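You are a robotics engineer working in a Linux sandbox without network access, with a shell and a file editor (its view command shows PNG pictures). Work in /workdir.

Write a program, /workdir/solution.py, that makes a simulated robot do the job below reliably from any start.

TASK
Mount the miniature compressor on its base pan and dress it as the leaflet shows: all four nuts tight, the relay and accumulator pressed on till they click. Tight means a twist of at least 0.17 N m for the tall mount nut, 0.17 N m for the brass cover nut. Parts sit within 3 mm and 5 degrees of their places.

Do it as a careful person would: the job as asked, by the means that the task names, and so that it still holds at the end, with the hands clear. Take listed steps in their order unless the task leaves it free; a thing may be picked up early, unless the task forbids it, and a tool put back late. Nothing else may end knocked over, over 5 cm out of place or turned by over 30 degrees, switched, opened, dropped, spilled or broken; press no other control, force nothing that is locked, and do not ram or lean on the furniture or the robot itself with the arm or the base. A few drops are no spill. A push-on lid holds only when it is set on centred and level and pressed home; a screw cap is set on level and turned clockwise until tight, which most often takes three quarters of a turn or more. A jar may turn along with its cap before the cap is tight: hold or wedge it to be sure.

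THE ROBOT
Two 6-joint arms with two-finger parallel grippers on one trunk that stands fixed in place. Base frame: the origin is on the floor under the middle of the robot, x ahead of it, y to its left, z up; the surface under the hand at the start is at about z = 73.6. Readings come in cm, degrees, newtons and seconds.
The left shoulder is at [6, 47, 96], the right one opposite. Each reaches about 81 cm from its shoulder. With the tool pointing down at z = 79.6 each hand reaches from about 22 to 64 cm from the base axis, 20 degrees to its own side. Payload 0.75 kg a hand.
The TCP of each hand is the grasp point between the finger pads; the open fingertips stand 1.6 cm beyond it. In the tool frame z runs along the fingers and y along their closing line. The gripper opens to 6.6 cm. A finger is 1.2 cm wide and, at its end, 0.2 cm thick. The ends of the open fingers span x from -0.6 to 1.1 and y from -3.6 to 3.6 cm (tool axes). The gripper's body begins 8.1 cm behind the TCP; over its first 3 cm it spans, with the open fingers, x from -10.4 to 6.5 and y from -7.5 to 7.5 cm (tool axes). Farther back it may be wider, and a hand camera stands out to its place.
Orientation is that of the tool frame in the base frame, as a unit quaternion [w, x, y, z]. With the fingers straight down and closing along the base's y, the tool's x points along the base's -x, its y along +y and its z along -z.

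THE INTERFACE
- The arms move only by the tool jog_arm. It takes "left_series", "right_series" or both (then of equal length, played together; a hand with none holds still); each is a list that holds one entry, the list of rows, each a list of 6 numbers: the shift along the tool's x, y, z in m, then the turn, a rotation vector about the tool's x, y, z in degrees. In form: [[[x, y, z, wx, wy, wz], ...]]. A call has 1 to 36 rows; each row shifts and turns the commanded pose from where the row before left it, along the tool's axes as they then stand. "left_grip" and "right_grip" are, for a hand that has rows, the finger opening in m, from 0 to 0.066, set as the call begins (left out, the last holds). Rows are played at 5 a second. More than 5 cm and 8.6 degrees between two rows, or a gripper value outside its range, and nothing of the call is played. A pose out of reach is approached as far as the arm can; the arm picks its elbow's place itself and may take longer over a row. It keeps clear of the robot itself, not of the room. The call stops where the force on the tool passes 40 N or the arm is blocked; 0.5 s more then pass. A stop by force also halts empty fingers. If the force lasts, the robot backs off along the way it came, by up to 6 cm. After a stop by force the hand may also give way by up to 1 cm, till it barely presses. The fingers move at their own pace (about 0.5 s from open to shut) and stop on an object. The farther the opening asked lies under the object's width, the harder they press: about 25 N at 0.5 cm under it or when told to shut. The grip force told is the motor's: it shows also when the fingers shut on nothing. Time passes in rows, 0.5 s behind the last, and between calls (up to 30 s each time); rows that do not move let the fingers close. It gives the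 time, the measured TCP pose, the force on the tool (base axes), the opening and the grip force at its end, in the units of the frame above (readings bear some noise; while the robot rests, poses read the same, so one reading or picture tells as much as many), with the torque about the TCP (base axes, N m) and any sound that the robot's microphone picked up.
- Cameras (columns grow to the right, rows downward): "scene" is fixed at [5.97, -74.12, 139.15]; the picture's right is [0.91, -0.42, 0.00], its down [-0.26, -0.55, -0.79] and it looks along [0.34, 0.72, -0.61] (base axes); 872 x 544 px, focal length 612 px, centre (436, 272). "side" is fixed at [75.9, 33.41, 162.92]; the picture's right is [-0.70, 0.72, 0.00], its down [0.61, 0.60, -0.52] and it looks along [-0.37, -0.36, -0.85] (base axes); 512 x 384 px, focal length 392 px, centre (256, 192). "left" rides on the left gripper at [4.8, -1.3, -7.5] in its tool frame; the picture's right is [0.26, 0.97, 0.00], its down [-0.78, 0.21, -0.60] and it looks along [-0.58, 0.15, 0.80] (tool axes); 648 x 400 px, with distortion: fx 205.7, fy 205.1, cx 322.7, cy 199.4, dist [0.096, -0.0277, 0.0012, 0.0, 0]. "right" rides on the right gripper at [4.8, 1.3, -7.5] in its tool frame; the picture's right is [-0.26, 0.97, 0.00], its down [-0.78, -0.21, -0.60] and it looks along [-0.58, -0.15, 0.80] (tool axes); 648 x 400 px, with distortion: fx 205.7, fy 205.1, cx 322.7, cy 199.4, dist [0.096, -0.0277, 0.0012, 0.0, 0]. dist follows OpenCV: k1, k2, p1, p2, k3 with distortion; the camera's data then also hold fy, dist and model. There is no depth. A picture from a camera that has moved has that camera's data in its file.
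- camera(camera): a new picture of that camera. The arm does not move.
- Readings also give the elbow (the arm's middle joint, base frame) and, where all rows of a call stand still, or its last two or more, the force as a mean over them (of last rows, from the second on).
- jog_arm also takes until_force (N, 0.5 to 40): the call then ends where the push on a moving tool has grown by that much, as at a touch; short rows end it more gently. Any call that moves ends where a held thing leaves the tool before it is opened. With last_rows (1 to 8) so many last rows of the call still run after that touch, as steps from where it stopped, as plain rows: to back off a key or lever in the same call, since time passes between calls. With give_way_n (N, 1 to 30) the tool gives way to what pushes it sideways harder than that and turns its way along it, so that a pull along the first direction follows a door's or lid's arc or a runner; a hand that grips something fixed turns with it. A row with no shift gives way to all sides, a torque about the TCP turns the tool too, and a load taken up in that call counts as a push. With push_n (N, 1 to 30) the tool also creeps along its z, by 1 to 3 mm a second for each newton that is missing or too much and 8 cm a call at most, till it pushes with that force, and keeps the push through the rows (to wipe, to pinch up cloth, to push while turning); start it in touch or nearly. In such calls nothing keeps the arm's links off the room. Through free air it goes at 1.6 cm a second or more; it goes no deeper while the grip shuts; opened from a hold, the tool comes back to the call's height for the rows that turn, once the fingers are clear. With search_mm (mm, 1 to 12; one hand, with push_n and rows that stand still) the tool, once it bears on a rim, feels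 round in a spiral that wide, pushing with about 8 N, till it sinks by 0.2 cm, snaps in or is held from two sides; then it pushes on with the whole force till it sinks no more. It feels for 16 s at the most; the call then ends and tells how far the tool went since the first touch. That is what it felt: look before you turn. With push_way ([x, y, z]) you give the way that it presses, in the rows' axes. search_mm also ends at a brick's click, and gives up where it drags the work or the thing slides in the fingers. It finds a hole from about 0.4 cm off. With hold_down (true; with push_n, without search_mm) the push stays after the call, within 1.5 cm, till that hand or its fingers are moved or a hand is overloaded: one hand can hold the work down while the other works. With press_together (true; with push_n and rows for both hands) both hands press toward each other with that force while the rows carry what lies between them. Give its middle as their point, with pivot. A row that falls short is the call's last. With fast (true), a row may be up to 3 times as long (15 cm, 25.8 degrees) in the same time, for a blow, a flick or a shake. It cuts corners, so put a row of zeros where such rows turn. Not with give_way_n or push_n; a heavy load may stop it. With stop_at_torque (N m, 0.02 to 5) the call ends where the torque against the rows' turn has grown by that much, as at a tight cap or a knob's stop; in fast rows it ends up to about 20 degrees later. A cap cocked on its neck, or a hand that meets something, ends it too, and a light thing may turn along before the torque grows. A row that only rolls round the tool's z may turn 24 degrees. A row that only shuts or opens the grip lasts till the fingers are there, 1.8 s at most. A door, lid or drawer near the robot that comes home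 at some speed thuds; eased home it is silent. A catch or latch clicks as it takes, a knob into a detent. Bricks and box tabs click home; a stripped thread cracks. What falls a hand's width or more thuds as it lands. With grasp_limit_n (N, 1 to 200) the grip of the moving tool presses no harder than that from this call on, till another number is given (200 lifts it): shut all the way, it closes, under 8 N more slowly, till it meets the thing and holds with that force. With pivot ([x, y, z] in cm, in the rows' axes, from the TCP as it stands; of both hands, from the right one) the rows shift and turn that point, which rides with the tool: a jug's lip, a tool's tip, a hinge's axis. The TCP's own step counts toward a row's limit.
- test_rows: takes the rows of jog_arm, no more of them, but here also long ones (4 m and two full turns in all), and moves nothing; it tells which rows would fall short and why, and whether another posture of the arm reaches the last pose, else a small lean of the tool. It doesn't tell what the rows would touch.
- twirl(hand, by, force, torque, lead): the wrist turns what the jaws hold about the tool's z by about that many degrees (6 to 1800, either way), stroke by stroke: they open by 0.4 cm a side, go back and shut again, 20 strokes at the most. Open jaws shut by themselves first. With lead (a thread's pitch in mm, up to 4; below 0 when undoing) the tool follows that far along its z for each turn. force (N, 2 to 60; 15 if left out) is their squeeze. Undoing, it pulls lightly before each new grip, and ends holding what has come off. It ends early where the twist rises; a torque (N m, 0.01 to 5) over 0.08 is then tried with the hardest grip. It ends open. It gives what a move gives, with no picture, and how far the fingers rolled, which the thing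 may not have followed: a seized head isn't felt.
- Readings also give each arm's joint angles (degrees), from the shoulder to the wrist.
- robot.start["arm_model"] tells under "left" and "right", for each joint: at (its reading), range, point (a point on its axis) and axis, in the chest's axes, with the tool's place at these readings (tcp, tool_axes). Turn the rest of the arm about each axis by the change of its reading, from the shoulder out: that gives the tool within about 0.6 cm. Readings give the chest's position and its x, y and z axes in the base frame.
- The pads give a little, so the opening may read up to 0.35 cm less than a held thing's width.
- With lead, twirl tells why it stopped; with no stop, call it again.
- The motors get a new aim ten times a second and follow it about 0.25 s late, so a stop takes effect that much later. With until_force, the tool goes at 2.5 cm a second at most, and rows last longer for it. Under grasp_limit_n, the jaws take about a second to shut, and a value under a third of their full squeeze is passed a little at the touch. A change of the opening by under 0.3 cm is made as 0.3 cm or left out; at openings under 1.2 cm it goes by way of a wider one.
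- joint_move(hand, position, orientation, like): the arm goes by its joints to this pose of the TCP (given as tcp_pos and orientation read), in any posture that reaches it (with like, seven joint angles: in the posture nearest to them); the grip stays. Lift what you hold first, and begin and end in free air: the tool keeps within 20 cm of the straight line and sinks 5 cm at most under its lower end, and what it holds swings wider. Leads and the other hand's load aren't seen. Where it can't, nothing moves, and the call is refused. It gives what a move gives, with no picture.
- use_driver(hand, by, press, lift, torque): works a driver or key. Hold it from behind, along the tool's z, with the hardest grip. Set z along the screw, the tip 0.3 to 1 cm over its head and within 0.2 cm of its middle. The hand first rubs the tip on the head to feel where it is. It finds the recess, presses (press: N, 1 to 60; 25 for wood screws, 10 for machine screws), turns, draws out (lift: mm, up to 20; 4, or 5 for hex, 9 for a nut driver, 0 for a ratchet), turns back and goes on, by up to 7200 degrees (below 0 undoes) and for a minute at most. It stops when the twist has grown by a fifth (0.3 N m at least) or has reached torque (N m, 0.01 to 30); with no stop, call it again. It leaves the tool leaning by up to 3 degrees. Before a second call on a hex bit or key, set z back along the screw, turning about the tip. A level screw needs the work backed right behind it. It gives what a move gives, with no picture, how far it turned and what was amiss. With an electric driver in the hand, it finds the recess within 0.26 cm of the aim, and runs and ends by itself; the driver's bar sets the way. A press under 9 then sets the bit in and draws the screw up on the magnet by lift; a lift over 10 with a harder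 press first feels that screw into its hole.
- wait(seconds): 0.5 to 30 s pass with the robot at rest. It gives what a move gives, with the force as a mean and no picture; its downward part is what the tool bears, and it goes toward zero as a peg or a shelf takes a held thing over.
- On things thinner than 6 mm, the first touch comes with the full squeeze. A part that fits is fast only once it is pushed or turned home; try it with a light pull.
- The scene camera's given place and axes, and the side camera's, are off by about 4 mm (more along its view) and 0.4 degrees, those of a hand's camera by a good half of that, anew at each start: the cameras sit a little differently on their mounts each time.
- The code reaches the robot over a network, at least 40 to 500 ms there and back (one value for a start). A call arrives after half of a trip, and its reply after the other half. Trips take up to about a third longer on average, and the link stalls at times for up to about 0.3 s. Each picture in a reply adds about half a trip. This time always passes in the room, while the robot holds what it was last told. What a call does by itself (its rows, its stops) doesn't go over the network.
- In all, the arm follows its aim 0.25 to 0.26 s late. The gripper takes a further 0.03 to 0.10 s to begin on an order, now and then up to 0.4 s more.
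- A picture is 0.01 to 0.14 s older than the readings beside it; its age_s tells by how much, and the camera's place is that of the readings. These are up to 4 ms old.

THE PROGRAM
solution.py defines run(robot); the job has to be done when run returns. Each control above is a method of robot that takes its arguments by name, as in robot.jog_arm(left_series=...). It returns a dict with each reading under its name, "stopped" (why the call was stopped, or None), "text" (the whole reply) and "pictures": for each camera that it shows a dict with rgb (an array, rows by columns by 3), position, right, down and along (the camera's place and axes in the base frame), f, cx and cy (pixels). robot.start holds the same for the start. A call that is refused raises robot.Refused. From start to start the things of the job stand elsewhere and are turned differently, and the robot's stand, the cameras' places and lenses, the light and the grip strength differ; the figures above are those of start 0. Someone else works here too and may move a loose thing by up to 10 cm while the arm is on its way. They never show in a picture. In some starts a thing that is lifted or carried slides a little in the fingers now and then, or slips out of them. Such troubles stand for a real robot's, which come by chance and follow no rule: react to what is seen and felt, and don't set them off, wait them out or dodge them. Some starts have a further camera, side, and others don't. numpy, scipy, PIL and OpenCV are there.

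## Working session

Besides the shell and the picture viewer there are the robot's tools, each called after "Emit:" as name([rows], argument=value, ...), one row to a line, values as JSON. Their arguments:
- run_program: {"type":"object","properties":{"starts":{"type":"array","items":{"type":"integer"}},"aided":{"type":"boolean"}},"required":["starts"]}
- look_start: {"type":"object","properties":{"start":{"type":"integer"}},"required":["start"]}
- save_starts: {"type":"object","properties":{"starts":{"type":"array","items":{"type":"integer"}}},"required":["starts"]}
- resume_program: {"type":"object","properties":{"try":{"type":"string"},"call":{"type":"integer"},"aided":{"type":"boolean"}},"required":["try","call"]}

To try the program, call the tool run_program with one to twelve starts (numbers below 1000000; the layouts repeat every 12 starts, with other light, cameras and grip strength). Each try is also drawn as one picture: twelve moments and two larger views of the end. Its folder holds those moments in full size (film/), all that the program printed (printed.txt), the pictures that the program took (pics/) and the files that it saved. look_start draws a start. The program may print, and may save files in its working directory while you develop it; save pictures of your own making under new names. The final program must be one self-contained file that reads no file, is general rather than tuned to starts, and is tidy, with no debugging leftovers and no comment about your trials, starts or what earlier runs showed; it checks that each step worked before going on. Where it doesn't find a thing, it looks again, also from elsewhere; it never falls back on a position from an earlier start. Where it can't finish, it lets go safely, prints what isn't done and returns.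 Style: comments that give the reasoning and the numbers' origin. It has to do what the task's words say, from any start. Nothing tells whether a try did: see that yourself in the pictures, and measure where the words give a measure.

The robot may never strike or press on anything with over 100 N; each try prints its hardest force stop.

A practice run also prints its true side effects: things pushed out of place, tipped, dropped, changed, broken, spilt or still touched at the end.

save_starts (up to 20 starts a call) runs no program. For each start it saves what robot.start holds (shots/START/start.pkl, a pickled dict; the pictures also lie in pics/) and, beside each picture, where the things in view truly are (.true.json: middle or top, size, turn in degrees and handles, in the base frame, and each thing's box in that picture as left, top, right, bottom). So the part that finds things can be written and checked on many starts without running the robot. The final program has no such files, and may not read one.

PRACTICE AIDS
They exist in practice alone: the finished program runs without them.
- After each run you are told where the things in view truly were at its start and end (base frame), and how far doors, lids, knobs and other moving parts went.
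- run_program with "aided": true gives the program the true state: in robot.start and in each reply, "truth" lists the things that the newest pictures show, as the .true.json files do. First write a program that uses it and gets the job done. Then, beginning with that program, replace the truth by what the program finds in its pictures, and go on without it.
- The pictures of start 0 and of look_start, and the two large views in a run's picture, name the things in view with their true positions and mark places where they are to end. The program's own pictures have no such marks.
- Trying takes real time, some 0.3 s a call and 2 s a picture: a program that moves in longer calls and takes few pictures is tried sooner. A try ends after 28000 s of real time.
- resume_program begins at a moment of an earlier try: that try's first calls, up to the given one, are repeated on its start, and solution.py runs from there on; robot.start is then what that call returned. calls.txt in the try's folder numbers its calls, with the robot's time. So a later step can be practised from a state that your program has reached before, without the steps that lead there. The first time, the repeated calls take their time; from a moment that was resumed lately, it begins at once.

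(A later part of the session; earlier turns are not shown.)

View /workdir/v/m0.png

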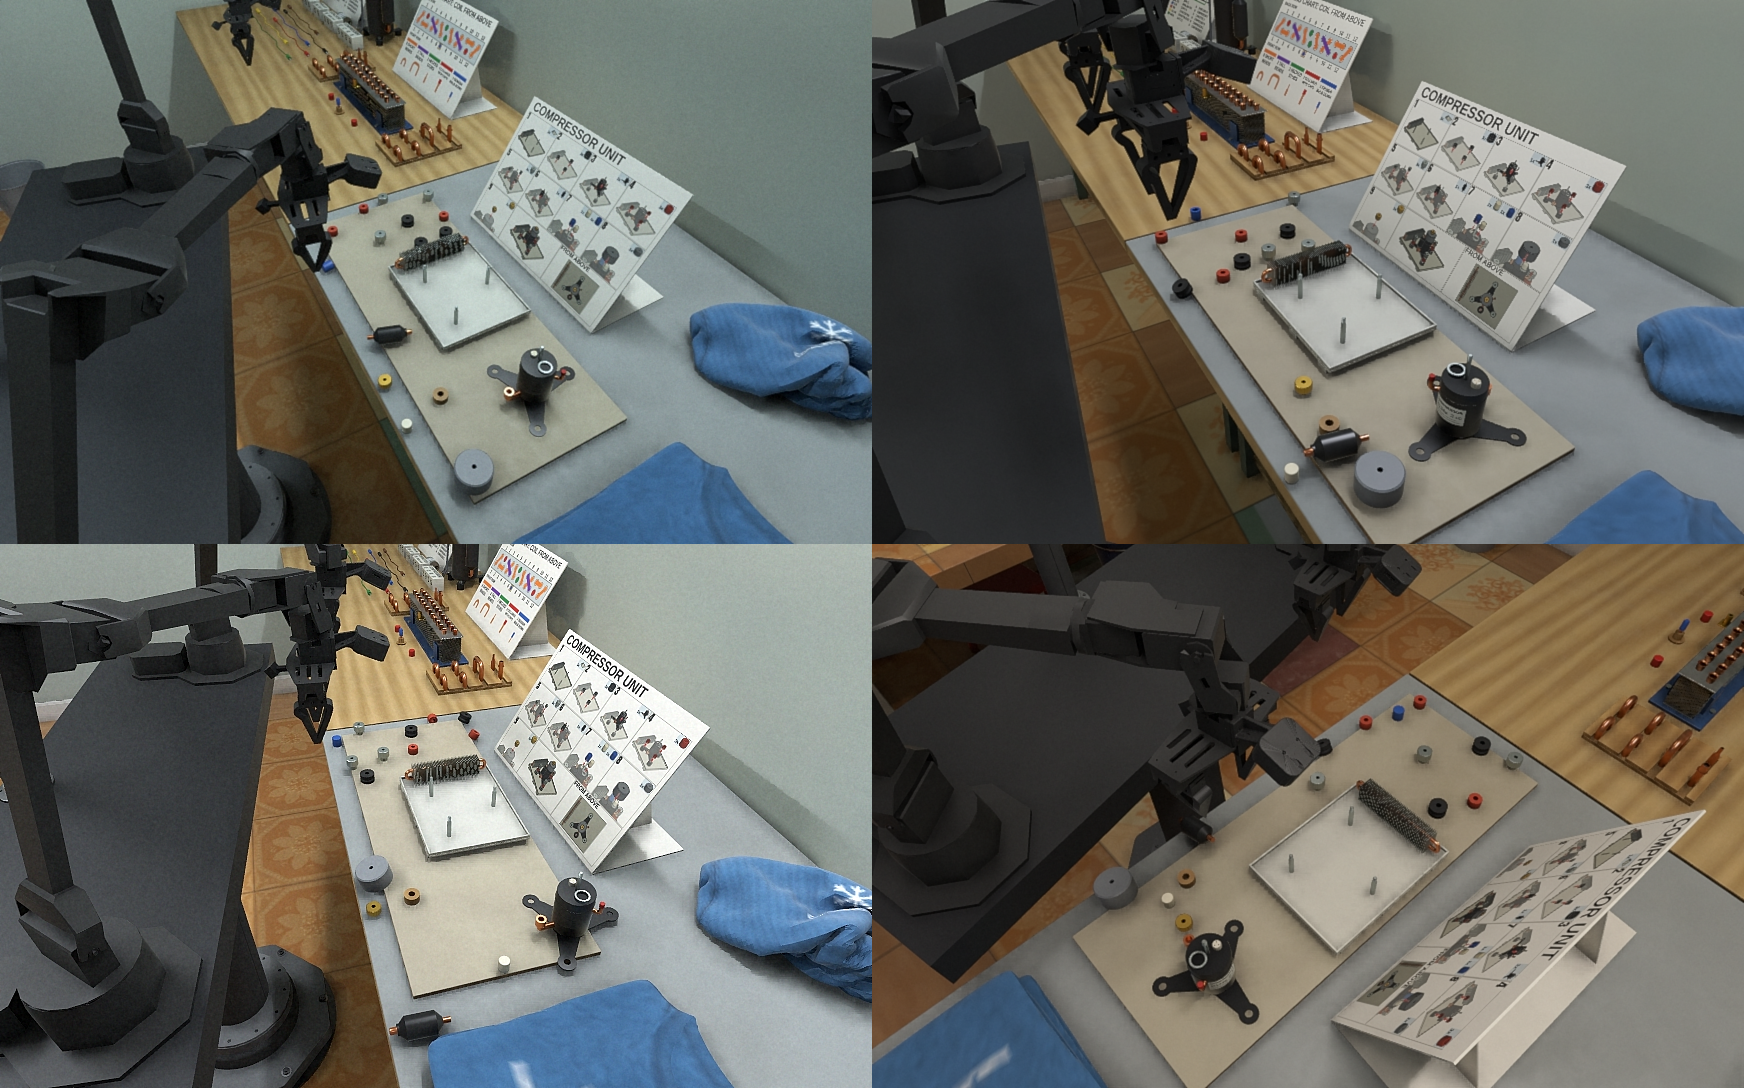

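View /workdir/v/m1.png

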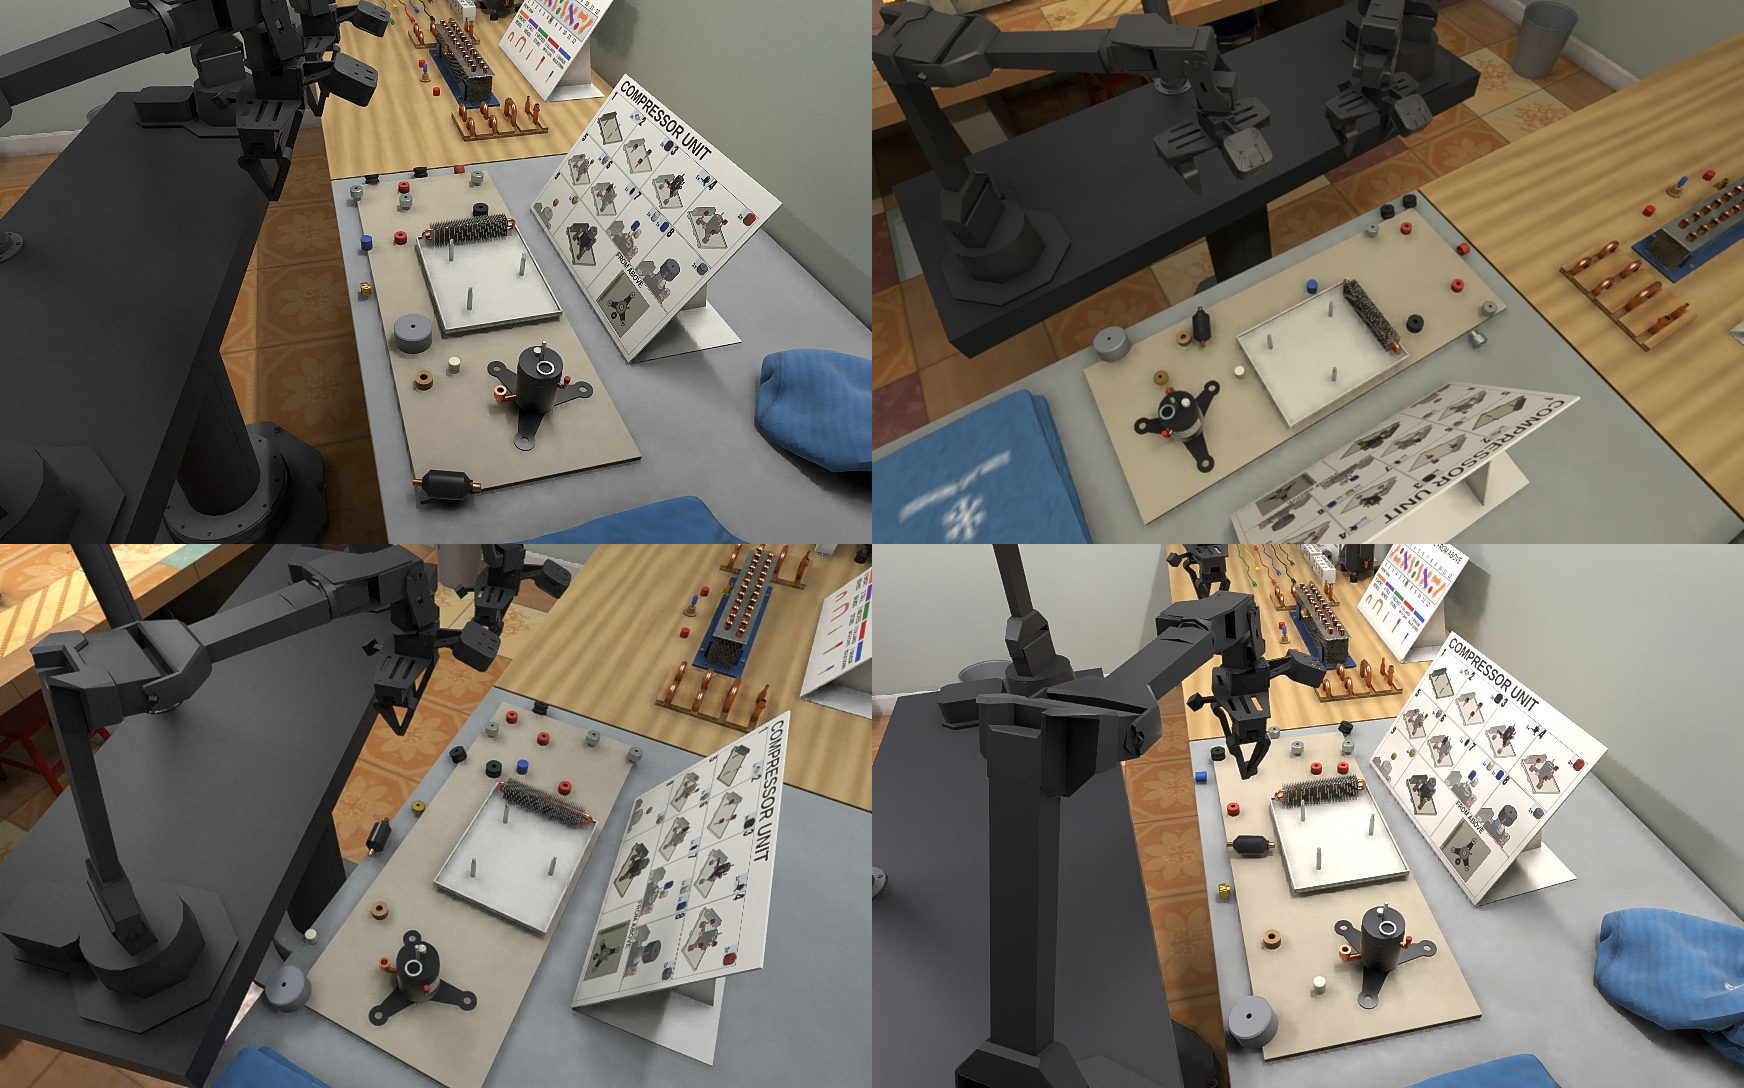

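View /workdir/v/m2.png

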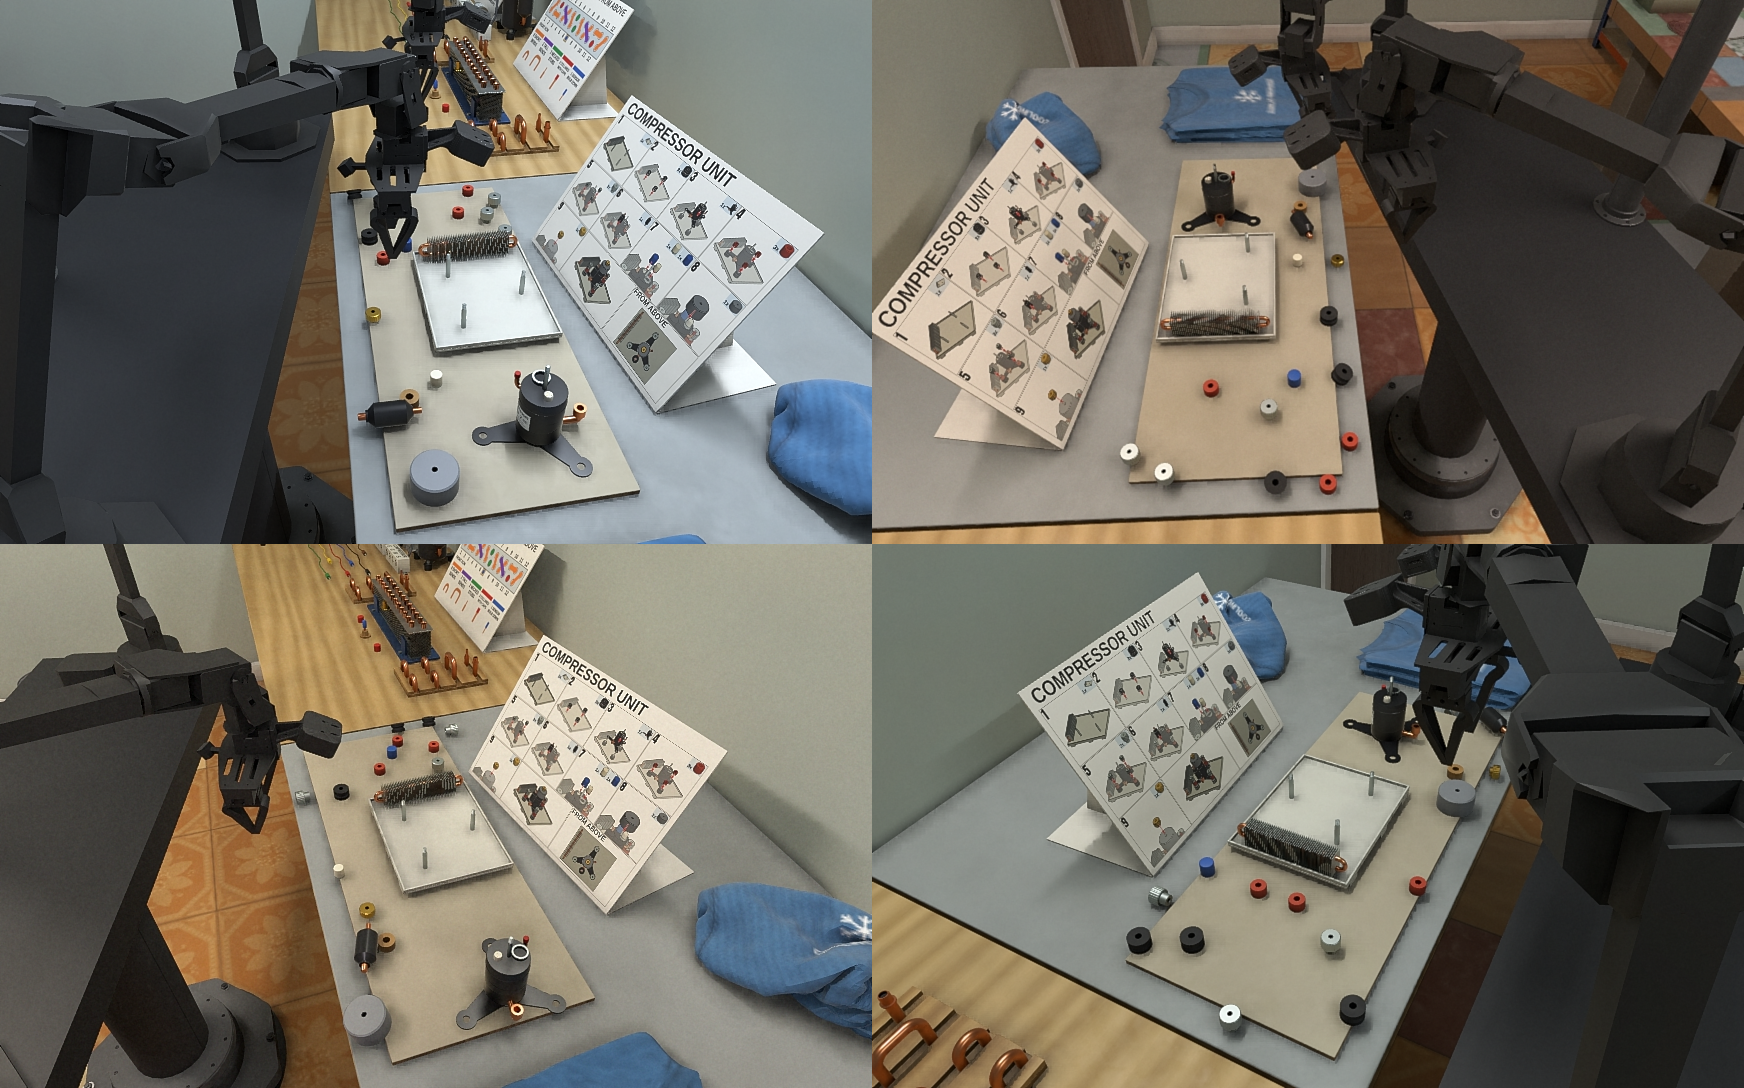

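```bash
cd /workdir; python3 -c "
import pickle,json,glob
for s in range(20):
    d=pickle.load(open(f'shots/{s}/start.pkl','rb'))
    print(s,d['left_tcp_pos'],d['right_tcp_pos'],d['chest position'],d['arm_model']['left']['point'][1],d['left_joint angles'])
for s in (5,6,13,1):
  for f in sorted(glob.glob(f'shots/{s}/pics/*.true.json')):
    for t in json.load(open(f))['things']:
        if 'pan' in t['name'] or 'board' in t['name']: print(s,t)
"
```

```text
0 [26.69, 11.11, 108.0] [26.96, -10.3, 107.65] [0.02, 0.02, 96.01] [6.0, 47.0, 0.0] [60.0, 11.9, 0.0, 70.7, 0.1, 98.4, 59.8]
1 [28.68, 75.11, 98.77] [34.6, -6.12, 98.96] [0.01, -0.01, 96.01] [6.0, 47.0, 0.0] [-51.0, 3.0, 0.0, 100.3, -0.2, 78.4, -50.9]
2 [27.74, 7.93, 108.4] [30.63, -17.46, 105.82] [0.0, -0.02, 96.01] [6.0, 47.0, 0.0] [60.9, 19.7, 0.0, 58.4, 0.0, 102.9, 60.6]
3 [34.22, 8.48, 103.2] [32.35, -14.0, 99.98] [0.01, -0.0, 96.01] [6.0, 47.0, 0.0] [53.7, 25.3, 0.0, 59.8, 0.1, 95.9, 53.4]
4 [34.81, 5.24, 100.84] [42.07, -28.64, 103.64] [-0.01, -0.02, 95.99] [6.0, 47.0, 0.0] [55.4, 32.8, 0.0, 51.8, 0.1, 96.4, 55.1]
5 [32.61, 13.62, 102.99] [31.69, -15.54, 106.44] [0.0, -0.01, 95.99] [6.0, 47.0, 0.0] [51.5, 14.1, 0.0, 77.2, 0.0, 89.8, 51.3]
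6 [33.33, 11.59, 99.0] [31.96, -14.87, 105.15] [-0.0, 0.01, 96.0] [6.0, 47.0, 0.0] [52.3, 18.7, 0.0, 78.0, -0.1, 84.3, 52.1]
7 [39.05, 14.41, 97.4] [32.55, -13.62, 103.25] [0.01, 0.0, 95.99] [6.0, 47.0, 0.0] [44.6, 22.6, 0.0, 75.1, 0.0, 83.3, 44.4]
8 [38.31, 27.32, 107.0] [34.31, -7.8, 98.67] [-0.01, -0.0, 96.0] [6.0, 47.0, 0.0] [31.4, 4.4, 0.0, 82.8, 0.0, 93.9, 31.3]
9 [37.62, 32.14, 100.15] [33.96, -9.06, 97.68] [-0.0, -0.01, 95.99] [6.0, 47.0, 0.0] [25.2, -0.3, 0.0, 101.7, 0.0, 79.4, 25.1]
10 [31.16, 16.77, 108.54] [32.32, -14.15, 100.42] [-0.02, -0.01, 96.0] [6.0, 47.0, 0.0] [50.3, 7.5, 0.0, 75.7, 0.0, 97.7, 50.1]
11 [29.89, 74.37, 105.35] [39.23, -13.89, 96.51] [-0.01, 0.01, 96.0] [6.0, 47.0, 0.0] [-48.9, 1.8, 0.0, 89.1, 0.0, 90.7, -48.8]
12 [26.69, 11.07, 106.85] [32.32, -14.05, 101.3] [-0.0, -0.02, 95.99] [6.0, 47.0, 0.0] [60.0, 11.7, 0.0, 73.2, 0.1, 96.1, 59.8]
13 [35.49, 21.97, 106.83] [27.06, -9.77, 106.13] [0.0, 0.01, 96.01] [6.0, 47.0, 0.0] [40.3, 5.9, 0.0, 81.1, 0.1, 93.9, 40.1]
14 [31.66, 15.71, 107.73] [26.56, -11.15, 107.18] [0.0, -0.01, 96.0] [6.0, 47.0, 0.0] [50.7, 9.8, 0.0, 74.2, 0.0, 97.0, 50.4]
15 [27.66, 8.27, 108.75] [41.88, -25.87, 101.64] [0.0, -0.01, 95.99] [6.0, 47.0, 0.0] [60.7, 18.9, 0.0, 59.0, 0.1, 103.0, 60.5]
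16 [33.85, 9.66, 100.15] [30.03, -18.52, 108.7] [-0.01, 0.0, 96.0] [6.0, 47.0, 0.0] [53.3, 22.4, 0.0, 70.1, 0.1, 88.4, 52.9]
17 [26.03, 12.72, 108.99] [26.1, -12.45, 107.9] [0.0, 0.0, 96.0] [6.0, 47.0, 0.0] [59.7, 8.6, 0.0, 73.4, 0.0, 99.1, 59.5]
18 [33.46, 11.26, 104.59] [36.43, -20.31, 100.68] [0.0, -0.0, 95.99] [6.0, 47.0, 0.0] [52.5, 19.2, 0.0, 66.6, 0.0, 95.2, 52.2]
19 [27.82, 7.73, 107.03] [40.24, -24.1, 100.06] [0.01, 0.01, 95.99] [6.0, 47.0, 0.0] [61.0, 19.6, 0.0, 61.3, 0.0, 100.1, 60.7]
5 {'name': 'base pan', 'centre': [58.0, 1.1, 78.2], 'size': [24.0, 19.0, 5.8], 'yaw': -79.0, 'tilt': 0, 'foot_top_z': [75.3, 81.1], 'box': [201, 158, 299, 241]}
5 {'name': 'base pan', 'centre': [58.0, 1.1, 78.2], 'size': [24.0, 19.0, 5.8], 'yaw': -79.0, 'tilt': 0, 'foot_top_z': [75.3, 81.1], 'box': [355, 168, 495, 250]}
5 {'name': 'base pan', 'centre': [58.0, 1.1, 78.2], 'size': [24.0, 19.0, 5.8], 'yaw': -79.0, 'tilt': 0, 'foot_top_z': [75.3, 81.1], 'box': [416, 213, 563, 334]}
5 {'name': 'base pan', 'centre': [58.0, 1.1, 78.2], 'size': [24.0, 19.0, 5.8], 'yaw': -79.0, 'tilt': 0, 'foot_top_z': [75.3, 81.1], 'box': [203, 205, 339, 313]}
6 {'name': 'base pan', 'centre': [50.0, -9.7, 77.0], 'size': [24.0, 19.0, 5.8], 'yaw': -94.0, 'tilt': 0, 'foot_top_z': [74.1, 79.8], 'box': [61, 84, 260, 232]}
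6 {'name': 'base pan', 'centre': [50.0, -9.7, 77.0], 'size': [24.0, 19.0, 5.8], 'yaw': -94.0, 'tilt': 0, 'foot_top_z': [74.1, 79.8], 'box': [307, 111, 454, 219]}
6 {'name': 'base pan', 'centre': [50.0, -9.7, 77.0], 'size': [24.0, 19.0, 5.8], 'yaw': -94.0, 'tilt': 0, 'foot_top_z': [74.1, 79.8], 'box': [364, 278, 538, 428]}
6 {'name': 'base pan', 'centre': [50.0, -9.7, 77.0], 'size': [24.0, 19.0, 5.8], 'yaw': -94.0, 'tilt': 0, 'foot_top_z': [74.1, 79.8], 'box': [194, 145, 269, 232]}
13 {'name': 'base pan', 'centre': [60.3, 0.8, 78.2], 'size': [24.0, 19.0, 5.8], 'yaw': -79.0, 'tilt': 0, 'foot_top_z': [75.3, 81.1], 'box': [214, 150, 264, 229]}
13 {'name': 'base pan', 'centre': [60.3, 0.8, 78.2], 'size': [24.0, 19.0, 5.8], 'yaw': -79.0, 'tilt': 0, 'foot_top_z': [75.3, 81.1], 'box': [338, 183, 445, 259]}
13 {'name': 'base pan', 'centre': [60.3, 0.8, 78.2], 'size': [24.0, 19.0, 5.8], 'yaw': -79.0, 'tilt': 0, 'foot_top_z': [75.3, 81.1], 'box': [376, 213, 536, 339]}
13 {'name': 'base pan', 'centre': [60.3, 0.8, 78.2], 'size': [24.0, 19.0, 5.8], 'yaw': -79.0, 'tilt': 0, 'foot_top_z': [75.3, 81.1], 'box': [141, 168, 263, 270]}
1 {'name': 'beige kit board', 'centre': [56.7, -1.5, 75.1], 'size': [72.0, 29.0, 2.3], 'yaw': -79.0, 'tilt': 0, 'foot_top_z': [74.0, 76.3], 'box': [-32, 15, 46, 133]}
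1 {'name': 'beige kit board', 'centre': [56.7, -1.5, 75.1], 'size': [72.0, 29.0, 2.3], 'yaw': -79.0, 'tilt': 0, 'foot_top_z': [74.0, 76.3], 'box': [199, -3, 675, 280]}
1 {'name': 'beige kit board', 'centre': [56.7, -1.5, 75.1], 'size': [72.0, 29.0, 2.3], 'yaw': -79.0, 'tilt': 0, 'foot_top_z': [74.0, 76.3], 'box': [323, 193, 627, 505]}
1 {'name': 'beige kit board', 'centre': [56.7, -1.5, 75.1], 'size': [72.0, 29.0, 2.3], 'yaw': -79.0, 'tilt': 0, 'foot_top_z': [74.0, 76.3], 'box': [125, 156, 386, 384]}
```

```bash
mkdir -p /workdir/dev; cd /workdir/dev; cat > kin.py <<'E'
import math
import numpy as np
import cv2
from scipy.spatial.transform import Rotation as Rot

SIGN = {"left": -1.0, "right": 1.0}
def rx(d):
    c, s = math.cos(math.radians(d)), math.sin(math.radians(d)); return np.array([[1,0,0],[0,c,-s],[0,s,c]])
def ry(d):
    c, s = math.cos(math.radians(d)), math.sin(math.radians(d)); return np.array([[c,0,s],[0,1,0],[-s,0,c]])
def rz(d):
    c, s = math.cos(math.radians(d)), math.sin(math.radians(d)); return np.array([[c,-s,0],[s,c,0],[0,0,1]])
def pose(R=np.eye(3), p=(0,0,0)):
    T = np.eye(4); T[:3,:3] = R; T[:3,3] = p; return T
def inv(T):
    return pose(T[:3,:3].T, -T[:3,:3].T @ T[:3,3])
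def quat_R(q):
    return Rot.from_quat([q[1],q[2],q[3],q[0]]).as_matrix()
def R_quat(R):
    q = Rot.from_matrix(R).as_quat(); return [float(q[3]),float(q[0]),float(q[1]),float(q[2])]
def rvec(R): return np.degrees(Rot.from_matrix(R).as_rotvec())
def rmat(v): return Rot.from_rotvec(np.radians(v)).as_matrix()
def fk(hand, q):
    s = SIGN[hand]
    R = rz(s*q[0]) @ ry(q[1])
    p = np.array([6, -47*s, 96.]) + R @ [5.955, 0, 30]
    R = R @ ry(q[3]); p = p + R @ [0,0,30]
    R = R @ rz(s*q[4]) @ ry(q[5]) @ rz(s*q[6])
    return pose(R, p + R @ [0,0,19.97])
def read_pose(r, hand):
    return pose(quat_R(r[hand+"_orientation"]), r[hand+"_tcp_pos"])
def rows_between(A, B, step=3.0, turn=7.0):
    D = inv(A) @ B
    w = rvec(D[:3,:3])
    n = max(1, math.ceil(np.linalg.norm(D[:3,3])/step), math.ceil(np.linalg.norm(w)/turn))
    rows=[]; P=np.eye(4)
    for i in range(1,n+1):
        Q = pose(rmat(w*i/n), D[:3,3]*i/n)
        d = inv(P) @ Q; P = Q
        rows.append([float(v) for v in (*(d[:3,3]/100), *rvec(d[:3,:3]))])
    return rows
DOWN = ry(180)
def tool_R(yaw, tilt=0):
    "yaw: heading of the tool's -x; tilt: fingers lean toward that heading"
    return rz(yaw) @ ry(180 - tilt)
E
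cat > e1.py <<'E'
import time
def run(robot):
    r = robot.start
    print([k for k in r])
    print(r.get("truth"))
    cmd = {h: read_pose(r,h) for h in SIGN}
    def go(h, T, **kw):
        rows = rows_between(cmd[h], T)
        t=time.time()
        r = robot.jog_arm(**{h+"_series":[rows]}, **kw)
        cmd[h] = T
        M = read_pose(r,h)
        print(h, len(rows), 'err', (M[:3,3]-T[:3,3]).round(2), rvec(M[:3,:3]@T[:3,:3].T).round(2), r['stopped'], r[h+'_force'], r[h+'_joint angles'], r['clock'], list(r['pictures']), round(time.time()-t,2))
        return r
    r=go("right", pose(DOWN, [40,-15,100]))
    print(r['text'])
    for i in range(3): go("right", cmd["right"])
    for i in range(6): go("right", pose(DOWN, cmd["right"][:3,3]+[0.1,0,0]))
    for i in range(6): go("right", pose(DOWN, cmd["right"][:3,3]+[-0.1,0,0]))
    for i in range(6): go("right", pose(DOWN, cmd["right"][:3,3]+[0,0,0.2]))
    for i in range(6): go("right", pose(DOWN, cmd["right"][:3,3]+[0,0,-0.2]))
    go("left", pose(DOWN, [30,35,105]))
    go("right", pose(tool_R(0,45), [52,-8,98]))
    t=time.time(); r=robot.camera(camera="right"); print(time.time()-t, r['text'], list(r)); print(r.get('truth'))
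    go("right", pose(tool_R(0,35), [62,-8,92]))
    robot.camera(camera="right")
    robot.camera(camera="scene")
    go("right", pose(tool_R(30,0), [44,-8,92]))
    robot.camera(camera="right")
    go("right", pose(tool_R(30,0), [43,-8,85]))
    robot.camera(camera="right")
    go("right", pose(tool_R(30,0), [43,-8,95]))
    go("right", pose(tool_R(20,0), [48,-29,92]))
    robot.camera(camera="right")
    go("right", pose(tool_R(20,0), [40,-32,84]))
    robot.camera(camera="right")
    go("right", pose(tool_R(20,0), [34,-39.7,81]))
    robot.camera(camera="right")
    robot.camera(camera="scene")
    go("right", pose(tool_R(20,0), [42.5,-41.7,79]))
    robot.camera(camera="right")
    go("right", pose(tool_R(20,0), [42.5,-41.7,85]))
    go("right", pose(tool_R(20,0), [29.5,-26.8,85]))
    go("right", pose(tool_R(20,0), [29.5,-26.8,79]),right_grip=0.024)
    robot.camera(camera="right")
    go("right", pose(tool_R(20,0), [29.5,-26.8,85]),right_grip=0.0)
    robot.camera(camera="right")
    print(robot.test_rows(right_series=[[[-0.5,0,0,0,0,0]]])['text'])
    go("left", pose(tool_R(-25,10), [60,22.3,88]))
    go("left", pose(tool_R(-25,10), [60,22.3,80]))
    robot.camera(camera="left")
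    go("left", pose(tool_R(-25,10), [56,16,81]))
    robot.camera(camera="left")
    go("left", pose(tool_R(-25,10), [36,19,81]))
    robot.camera(camera="left")
E
cat kin.py e1.py > ../solution.py
```

```text
(no output)
```

Emit:
run_program(starts=[0], aided=true)

```text
start 0: the program ran to its end; ended at 54 s after 62 calls; force stops 0; side effects: none; picture: runs/002_start0/film.png
truly, at the start (base frame, cm): miniature compressor middle [51.1, -28.5, 80.3], turned -88.0 degrees; black rubber mount middle [30.2, 25.6, 75.4], turned -34.0 degrees; red rubber bush middle [43.9, 14.4, 75.3], turned 11.0 degrees; black rubber mount middle [58.2, 29.5, 75.4], turned -3.0 degrees; red rubber bush middle [49.7, 14.7, 75.3], turned 34.0 degrees; black rubber mount middle [52.3, 26.2, 75.4], turned -98.0 degrees; red rubber bush middle [30.9, 3.9, 75.3], turned -71.0 degrees; overload protector middle [42.5, -41.7, 74.4], turned -10.0 degrees; round terminal cover middle [32.5, -15.8, 76.0], turned -72.0 degrees; tall mount nut middle [36.7, 18.6, 75.8], turned -179.0 degrees; tall mount nut middle [41.9, 33.1, 74.9], turned 16.0 degrees; tall mount nut middle [60.7, 22.0, 74.8], turned -89.0 degrees; suction accumulator middle [34.0, -39.7, 76.1], turned 59.0 degrees; blue start relay middle [58.1, 14.9, 75.5], turned -127.0 degrees; brass cover nut middle [29.5, -26.8, 74.7], turned 106.0 degrees; beige kit board middle [45.0, -4.2, 74.7], turned -88.0 degrees
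truly, at the end (base frame, cm): miniature compressor middle [51.1, -28.5, 80.3], turned -88.0 degrees; black rubber mount middle [30.2, 25.6, 75.4], turned -34.0 degrees; red rubber bush middle [43.9, 14.4, 75.3], turned 11.0 degrees; black rubber mount middle [58.2, 29.5, 75.4], turned -3.0 degrees; red rubber bush middle [49.7, 14.7, 75.3], turned 34.0 degrees; black rubber mount middle [52.3, 26.2, 75.4], turned -98.0 degrees; red rubber bush middle [30.9, 3.9, 75.3], turned -71.0 degrees; overload protector middle [42.5, -41.7, 74.4], turned -10.0 degrees; round terminal cover middle [32.5, -15.8, 76.0], turned -72.0 degrees; tall mount nut middle [36.7, 18.6, 75.8], turned -179.0 degrees; tall mount nut middle [41.9, 33.1, 74.9], turned 16.0 degrees; tall mount nut middle [60.7, 22.0, 74.8], turned -89.0 degrees; suction accumulator middle [34.0, -39.7, 76.1], turned 59.0 degrees; blue start relay middle [58.1, 14.9, 75.5], turned -127.0 degrees; brass cover nut middle [29.5, -26.8, 74.7], turned 106.0 degrees; base pan middle [49.0, -2.6, 77.4], turned -88.0 degrees
.5, 76.6]}, {'name': 'brass cover nut', 'centre': [29.5, -26.8, 74.7], 'size': [2.4, 2.4, 1.6], 'yaw': 106.0, 'tilt': 90, 'foot_top_z': [73.3, 76.2]}, {'name': 'base pan', 'centre': [49.0, -2.6, 77.4], 'size': [24.0, 19.0, 5.8], 'yaw': -88.0, 'tilt': 0, 'foot_top_z': [74.5, 80.2]}]
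right 4 err [ 0.02 -0.09  0.14] [ 0.14 -0.02 -0.07] None [-5.2, -3.9, 0.2] [41.1, 63.0, 0.0, 18.9, -23.3, 71.7, 43.3] 28.6 [] 0.79
right 7 err [ 0.29  0.13 -1.22] [-0.51  0.58 -0.45] None [7.3, 7.0, -1.1] [45.6, 44.1, 0.0, 51.0, 0.1, 85.8, 15.9] 30.8 [] 1.08
right 3 err [ 0.12  0.   -0.12] [-0.09  0.33 -0.09] None [1.5, 3.2, -0.4] [46.3, 44.1, 0.0, 62.4, 0.2, 73.8, 16.3] 32.1 [] 0.66
right 4 err [-0.1  -0.19 -1.65] [-0.94  1.29 -0.09] None [1.6, 1.7, -1.7] [46.4, 40.9, 0.0, 52.0, 0.2, 88.8, 16.4] 33.5 [] 0.76
right 8 err [-0.22 -0.06 -0.96] [ 0.27  1.1  -0.42] None [5.8, 2.4, 0.2] [22.9, 23.7, 0.0, 85.9, 0.7, 71.3, 3.1] 35.7 [] 1.16
right 4 err [-0.04  0.05 -0.42] [ 0.29  0.98 -0.19] None [4.0, 2.8, -1.8] [23.5, 17.1, 0.0, 113.2, 0.9, 50.5, 3.1] 37.2 [] 0.78
right 4 err [-0.21  0.38 -0.51] [ 0.69  0.7  -0.08] None [4.3, 1.2, -1.9] [14.8, 10.0, 0.0, 133.3, 1.5, 37.3, -6.3] 38.7 [] 0.79
right 3 err [-0.56  0.33  0.03] [ 1.06 -0.05 -0.19] None [-3.4, 0.4, 1.0] [8.3, 21.8, 0.0, 117.3, 1.6, 40.8, -12.7] 40.2 [] 0.67
right 2 err [-0.61  0.36 -1.03] [1.06 1.23 0.04] None [0.8, 0.4, -2.7] [8.3, 15.6, 0.0, 114.6, 1.5, 50.9, -12.7] 41.3 [] 0.56
right 7 err [-0.14  0.11 -0.39] [ 0.37  0.53 -0.08] None [4.6, 2.4, -1.4] [40.6, 6.3, 0.0, 127.0, 0.8, 46.9, 20.1] 43.2 [] 1.02
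right 2 err [0.24 0.47 0.36] [ 0.78 -0.44 -0.19] None [1.4, -0.4, 1.8] [40.9, 14.7, 0.0, 128.9, 0.5, 35.6, 20.6] 44.7 [] 0.74
right 2 err [-0.31  0.07 -0.72] [ 0.01  0.58 -0.08] None [0.2, -0.1, -1.7] [40.9, 6.7, 0.0, 127.4, 0.6, 46.5, 20.5] 45.8 [] 0.56
right hand would fall short: row 1 (row 1: joint 2 at its end (1 is at the shoulder); short by 20.0 cm and 0.0 degrees; no clear posture reaches the last pose from here)
left 13 err [-0.36 -0.17 -0.25] [-0.38  0.58  0.28] None [-7.5, 2.8, 0.5] [24.7, 47.4, 0.0, 51.1, 0.6, 71.9, -0.1] 49.3 [] 1.68
left 3 err [-0.04 -0.3   0.41] [-0.48  0.12  0.26] None [0.8, -1.8, 2.5] [24.7, 52.7, 0.0, 55.6, 0.6, 61.7, -0.2] 50.4 [] 0.6
left 3 err [-0.52 -0.16 -1.56] [ 0.59  1.65 -0.02] None [8.3, -4.8, -1.4] [32.5, 52.5, 0.0, 57.6, -1.0, 61.6, 7.8] 51.7 [] 0.65
left 7 err [ 0.05 -0.05 -0.7 ] [ 0.16  0.8  -0.05] None [3.8, -2.4, -1.9] [44.4, 22.7, 0.0, 112.8, -4.8, 36.0, 23.1] 53.8 [] 1.1
```

```bash
cd /workdir/runs/002_start0; ls . pics film; cut -c1-400 printed.txt | head -75; head -5 calls.txt | cut -c1-300
```

```text
.:
calls.txt
film
film.png
pics
printed.txt
solution.py

film:
00_0s.png
01_6s.png
02_11s.png
03_16s.png
04_22s.png
05_27s.png
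06_29s.png
07_36s.png
08_39s.png
09_45s.png
10_50s.png
11_54s.png

pics:
000_left.json
000_left.png
000_right.json
000_right.png
000_scene.json
000_scene.png
000_side.json
000_side.png
036_right.json
036_right.png
038_right.json
038_right.png
039_scene.json
039_scene.png
041_right.json
041_right.png
043_right.json
043_right.png
047_right.json
047_right.png
049_right.json
049_right.png
051_right.json
051_right.png
052_scene.json
052_scene.png
054_right.json
054_right.png
059_right.json
059_right.png
061_right.json
061_right.png
066_left.json
066_left.png
068_left.json
068_left.png
070_left.json
070_left.png
['stopped', 'text', 'clock', 'left_tcp_pos', 'left_orientation', 'left_force', 'left_moment', 'left_gripper_width', 'left_grip_force', 'left_joint angles', 'left_elbow', 'right_tcp_pos', 'right_orientation', 'right_force', 'right_moment', 'right_gripper_width', 'right_grip_force', 'right_joint angles', 'right_elbow', 'chest position', 'chest axes', 'truth', 'pictures', 'arm_model']
[{'name': 'miniature compressor', 'centre': [51.1, -28.5, 80.3], 'size': [15.2, 14.6, 11.6], 'yaw': -88.0, 'tilt': 0, 'foot_top_z': [74.5, 86.1], 'handles': [[49.8, -28.6, 80.0]]}, {'name': 'black rubber mount', 'centre': [30.2, 25.6, 75.4], 'size': [3.0, 3.0, 1.8], 'yaw': -34.0, 'tilt': 0, 'foot_top_z': [74.5, 76.3]}, {'name': 'red rubber bush', 'centre': [43.9, 14.4, 75.3], 'size': [2.3, 2.3, 1.
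right 6 err [-0.21 -0.28  0.18] [-0.11  0.46 -0.46] None [-3.3, -3.0, 0.0] [43.1, 21.5, 0.0, 71.5, 0.3, 87.4, 43.5] 1.8 [] 0.97
clock: 1.8
left_tcp_pos: [26.71, 11.11, 108.0]
left_orientation: [-0.004, 0.002, 1.0, 0.008]
left_force: [0.2, 0.0, 1.6]
left_moment: [0.0, 0.05, 0.02]
left_gripper_width: 6.61
left_grip_force: 0.0
left_joint angles: [60.0, 11.9, 0.0, 70.7, 0.0, 98.4, 59.8]
left_elbow: [11.99, 36.61, 124.1]
right_tcp_pos: [39.79, -15.28, 100.18]
right_orientation: [-0.004, 0.004, 1.0, -0.001]
right_force: [-3.3, -3.0, 0.0]
right_moment: [-0.11, 0.06, 0.02]
right_gripper_width: 6.61
right_grip_force: 0.1
right_joint angles: [43.1, 21.5, 0.0, 71.5, 0.3, 87.4, 43.5]
right_elbow: [18.11, -35.69, 121.71]
right joints allow a turn about the tool's z of: [130.0, -210.0]
chest position: [0.02, 0.02, 96.01]
chest axes: [[1.0, 0.0, 0.0], [0.0, 1.0, 0.0], [0.0, 0.0, 1.0]]
right 1 err [-0.15 -0.19  0.18] [ 0.11  0.23 -0.34] None [-1.6, -1.2, -0.1] [43.1, 21.5, 0.0, 71.5, 0.3, 87.1, 43.4] 2.6 [] 0.42
right 1 err [-0.15 -0.19  0.18] [ 0.11  0.23 -0.34] None [-2.6, -2.1, -0.1] [43.1, 21.5, 0.0, 71.5, 0.3, 87.1, 43.4] 3.3 [] 0.4
right 1 err [-0.15 -0.19  0.18] [ 0.11  0.23 -0.34] None [-2.4, -2.9, 0.2] [43.1, 21.5, 0.0, 71.5, 0.3, 87.1, 43.4] 4.1 [] 0.42
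right 1 err [-0.11 -0.08  0.21] [ 0.23  0.11 -0.34] None [-4.0, -3.8, -1.2] [43.1, 21.7, 0.0, 71.2, 0.3, 87.1, 43.4] 4.9 [] 0.42
right 1 err [-0.2  -0.07  0.21] [ 0.23  0.11 -0.23] None [-1.8, -1.7, -0.8] [43.1, 21.7, 0.0, 71.2, 0.3, 87.1, 43.3] 5.7 [] 0.43
right 1 err [-0.24 -0.08  0.13] [ 0.23  0.11 -0.23] None [-4.5, -3.2, -2.3] [43.0, 21.9, 0.0, 71.0, 0.3, 87.1, 43.2] 6.4 [] 0.58
right 1 err [-0.2  -0.03  0.15] [ 0.34  0.   -0.23] None [-3.9, -3.1, -1.8] [43.0, 22.1, 0.0, 70.7, 0.3, 87.1, 43.1] 7.2 [] 0.42
right 1 err [-0.15  0.01  0.15] [ 0.34  0.   -0.23] None [-3.5, -4.2, -2.0] [42.9, 22.4, 0.0, 70.2, 0.3, 87.2, 43.1] 8.0 [] 0.42
right 1 err [-0.25  0.02  0.16] [ 0.34  0.   -0.23] None [-4.0, -3.1, -2.3] [42.9, 22.4, 0.0, 70.2, 0.3, 87.2, 43.1] 8.8 [] 0.41
right 1 err [-0.15  0.02  0.16] [ 0.34  0.   -0.23] None [-4.9, -4.5, -1.6] [42.9, 22.4, 0.0, 70.2, 0.3, 87.2, 43.1] 9.5 [] 0.4
right 1 err [-0.05  0.02  0.16] [ 0.34  0.   -0.23] None [-1.6, -1.6, -1.0] [42.9, 22.4, 0.0, 70.2, 0.3, 87.3, 43.1] 10.3 [] 0.4
right 1 err [0.05 0.02 0.16] [ 0.34  0.   -0.23] None [0.6, 0.6, 1.7] [42.9, 22.4, 0.0, 70.2, 0.3, 87.3, 43.1] 11.1 [] 0.64
right 1 err [ 0.09 -0.04 -0.02] [ 0.11  0.23 -0.23] None [2.3, 1.8, 2.0] [42.9, 22.4, 0.0, 70.5, 0.3, 87.2, 43.1] 11.8 [] 0.52
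right 1 err [ 0.18 -0.06 -0.05] [ 0.11  0.34 -0.23] None [1.6, 2.0, 1.3] [42.9, 22.4, 0.0, 70.6, 0.3, 87.2, 43.1] 12.6 [] 0.41
right 1 err [ 0.17 -0.01 -0.1 ] [ 0.    0.34 -0.23] None [3.0, 3.1, 2.2] [43.0, 22.4, 0.0, 70.6, 0.3, 87.2, 43.1] 13.4 [] 0.41
right 1 err [ 0.17 -0.01 -0.3 ] [ 0.    0.34 -0.23] None [0.9, 0.4, 0.2] [43.0, 22.4, 0.0, 70.6, 0.3, 87.2, 43.1] 14.2 [] 0.39
right 1 err [ 0.14 -0.04 -0.5 ] [ 0.    0.34 -0.23] None [-0.1, -0.8, -1.8] [43.0, 22.4, 0.0, 70.6, 0.3, 87.3, 43.1] 14.9 [] 0.4
right 1 err [ 0.14 -0.04 -0.45] [-0.11  0.34 -0.23] None [-2.9, -1.8, -2.2] [43.0, 22.4, 0.0, 70.2, 0.3, 87.8, 43.1] 15.7 [] 0.42
right 1 err [ 0.1  -0.05 -0.5 ] [-0.11  0.46 -0.23] None [-2.3, -1.8, -1.3] [43.0, 22.4, 0.0, 69.9, 0.3, 88.1, 43.1] 16.5 [] 0.42
right 1 err [ 0.08 -0.07 -0.55] [-0.23  0.57 -0.23] None [-2.0, -2.7, -2.3] [43.0, 22.4, 0.0, 69.6, 0.3, 88.6, 43.2] 17.2 [] 0.54
right 1 err [ 0.07 -0.06 -0.53] [-0.23  0.57 -0.23] None [-1.7, -0.2, -1.6] [43.0, 22.4, 0.0, 69.2, 0.3, 89.0, 43.2] 18.0 [] 0.41
right 1 err [ 0.07 -0.05 -0.33] [-0.23  0.57 -0.23] None [2.0, 1.3, 0.0] [43.0, 22.4, 0.0, 69.2, 0.3, 89.0, 43.2] 18.8 [] 0.43
right 1 err [ 0.11 -0.02 -0.13] [-0.11  0.46 -0.23] None [2.4, 1.6, 1.0] [43.0, 22.4, 0.0, 69.2, 0.3, 88.8, 43.2] 19.6 [] 0.42
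right 1 err [ 0.17  0.02 -0.06] [ 0.    0.34 -0.23] None [2.3, 2.8, 1.9] [43.0, 22.4, 0.0, 69.5, 0.3, 88.4, 43.2] 20.3 [] 0.42
right 1 err [0.2  0.03 0.01] [ 0.11  0.23 -0.23] None [2.2, 2.5, 2.2] [43.0, 22.4, 0.0, 69.8, 0.3, 88.0, 43.2] 21.1 [] 0.42
right 1 err [ 0.17 -0.01 -0.09] [ 0.    0.34 -0.23] None [2.1, 2.2, 0.8] [43.0, 22.4, 0.0, 70.3, 0.3, 87.6, 43.2] 21.9 [] 0.41
right 1 err [0.2  0.01 0.06] [ 0.11  0.34 -0.23] None [2.6, 2.7, 1.5] [43.0, 22.4, 0.0, 70.4, 0.3, 87.4, 43.2] 22.6 [] 0.52
left 9 err [ 0.06 -0.16 -0.09] [-0.11  0.46  0.11] None [3.9, -1.5, 2.2] [26.5, -16.6, 0.0, 109.6, 0.4, 87.5, 26.5] 25.0 [] 1.22
right 7 err [-0.11 -0.12 -0.05] [ 0.33  0.69 -0.49] None [-3.1, -3.2, 0.8] [50.6, 32.0, 0.0, 69.6, -41.4, 54.8, 68.6] 27.0 [] 1.02
0.54791259765625 taken ['stopped', 'text', 'taken', 'truth', 'pictures']
[{'name': 'miniature compressor', 'centre': [51.1, -28.5, 80.3], 'size': [15.2, 14.6, 11.6], 'yaw': -88.0, 'tilt': 0, 'foot_top_z': [74.5, 86.1], 'handles': [[49.8, -28.6, 80.0]]}, {'name': 'black rubber mount', 'centre': [30.2, 25.6, 75.4], 'size': [3.0, 3.0, 1.8], 'yaw': -34.0, 'tilt': 0, 'foot_top_z': [74.5, 76.3]}, {'name': 'red rubber bush', 'centre': [43.9, 14.4, 75.3], 'size': [2.3, 2.3, 1.
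right 4 err [ 0.02 -0.09  0.14] [ 0.14 -0.02 -0.07] None [-5.2, -3.9, 0.2] [41.1, 63.0, 0.0, 18.9, -23.3, 71.7, 43.3] 28.6 [] 0.79
right 7 err [ 0.29  0.13 -1.22] [-0.51  0.58 -0.45] None [7.3, 7.0, -1.1] [45.6, 44.1, 0.0, 51.0, 0.1, 85.8, 15.9] 30.8 [] 1.08
right 3 err [ 0.12  0.   -0.12] [-0.09  0.33 -0.09] None [1.5, 3.2, -0.4] [46.3, 44.1, 0.0, 62.4, 0.2, 73.8, 16.3] 32.1 [] 0.66
right 4 err [-0.1  -0.19 -1.65] [-0.94  1.29 -0.09] None [1.6, 1.7, -1.7] [46.4, 40.9, 0.0, 52.0, 0.2, 88.8, 16.4] 33.5 [] 0.76
right 8 err [-0.22 -0.06 -0.96] [ 0.27  1.1  -0.42] None [5.8, 2.4, 0.2] [22.9, 23.7, 0.0, 85.9, 0.7, 71.3, 3.1] 35.7 [] 1.16
right 4 err [-0.04  0.05 -0.42] [ 0.29  0.98 -0.19] None [4.0, 2.8, -1.8] [23.5, 17.1, 0.0, 113.2, 0.9, 50.5, 3.1] 37.2 [] 0.78
right 4 err [-0.21  0.38 -0.51] [ 0.69  0.7  -0.08] None [4.3, 1.2, -1.9] [14.8, 10.0, 0.0, 133.3, 1.5, 37.3, -6.3] 38.7 [] 0.79
right 3 err [-0.56  0.33  0.03] [ 1.06 -0.05 -0.19] None [-3.4, 0.4, 1.0] [8.3, 21.8, 0.0, 117.3, 1.6, 40.8, -12.7] 40.2 [] 0.67
right 2 err [-0.61  0.36 -1.03] [1.06 1.23 0.04] None [0.8, 0.4, -2.7] [8.3, 15.6, 0.0, 114.6, 1.5, 50.9, -12.7] 41.3 [] 0.56
right 7 err [-0.14  0.11 -0.39] [ 0.37  0.53 -0.08] None [4.6, 2.4, -1.4] [40.6, 6.3, 0.0, 127.0, 0.8, 46.9, 20.1] 43.2 [] 1.02
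right 2 err [0.24 0.47 0.36] [ 0.78 -0.44 -0.19] None [1.4, -0.4, 1.8] [40.9, 14.7, 0.0, 128.9, 0.5, 35.6, 20.6] 44.7 [] 0.74
right 2 err [-0.31  0.07 -0.72] [ 0.01  0.58 -0.08] None [0.2, -0.1, -1.7] [40.9, 6.7, 0.0, 127.4, 0.6, 46.5, 20.5] 45.8 [] 0.56
right hand would fall short: row 1 (row 1: joint 2 at its end (1 is at the shoulder); short by 20.0 cm and 0.0 degrees; no clear posture reaches the last pose from here)
left 13 err [-0.36 -0.17 -0.25] [-0.38  0.58  0.28] None [-7.5, 2.8, 0.5] [24.7, 47.4, 0.0, 51.1, 0.6, 71.9, -0.1] 49.3 [] 1.68
left 3 err [-0.04 -0.3   0.41] [-0.48  0.12  0.26] None [0.8, -1.8, 2.5] [24.7, 52.7, 0.0, 55.6, 0.6, 61.7, -0.2] 50.4 [] 0.6
left 3 err [-0.52 -0.16 -1.56] [ 0.59  1.65 -0.02] None [8.3, -4.8, -1.4] [32.5, 52.5, 0.0, 57.6, -1.0, 61.6, 7.8] 51.7 [] 0.65
left 7 err [ 0.05 -0.05 -0.7 ] [ 0.16  0.8  -0.05] None [3.8, -2.4, -1.9] [44.4, 22.7, 0.0, 112.8, -4.8, 36.0, 23.1] 53.8 [] 1.1
1 1.8 s jog_arm
2 2.6 s jog_arm
3 3.3 s jog_arm
4 4.1 s jog_arm
5 4.9 s jog_arm
```

```bash
cd /workdir; cat > mont.py <<'E'
import sys,cv2,numpy as np,os
# mont.py out cols scale [crop=x0,y0,x1,y1] [rot] files...
out,cols,sc=sys.argv[1],int(sys.argv[2]),float(sys.argv[3]); fs=sys.argv[4:]
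crop=None;rot=False
if fs[0].startswith('crop='): crop=list(map(int,fs.pop(0)[5:].split(',')))
if fs[0]=='rot': rot=True; fs.pop(0)
ims=[]
for f in fs:
    im=cv2.imread(f)
    if crop: im=im[crop[1]:crop[3],crop[0]:crop[2]]
    if rot: im=im[::-1,::-1]
    im=cv2.resize(im,None,fx=sc,fy=sc,interpolation=cv2.INTER_CUBIC if sc>1 else cv2.INTER_AREA)
    if ims: im=cv2.resize(im,ims[0].shape[1::-1],interpolation=cv2.INTER_AREA)
    cv2.putText(im,os.path.basename(f)[:-4],(3,12),0,0.45,(0,255,255),1); ims.append(im)
while len(ims)%cols: ims.append(0*ims[0])
cv2.imwrite(out,np.vstack([np.hstack(ims[i:i+cols]) for i in range(0,len(ims),cols)]))
E
python3 mont.py v/a.png 3 1 $(ls runs/002_start0/pics/*{right,left}.png | grep -v 000_)
```

```text
(no output)
```

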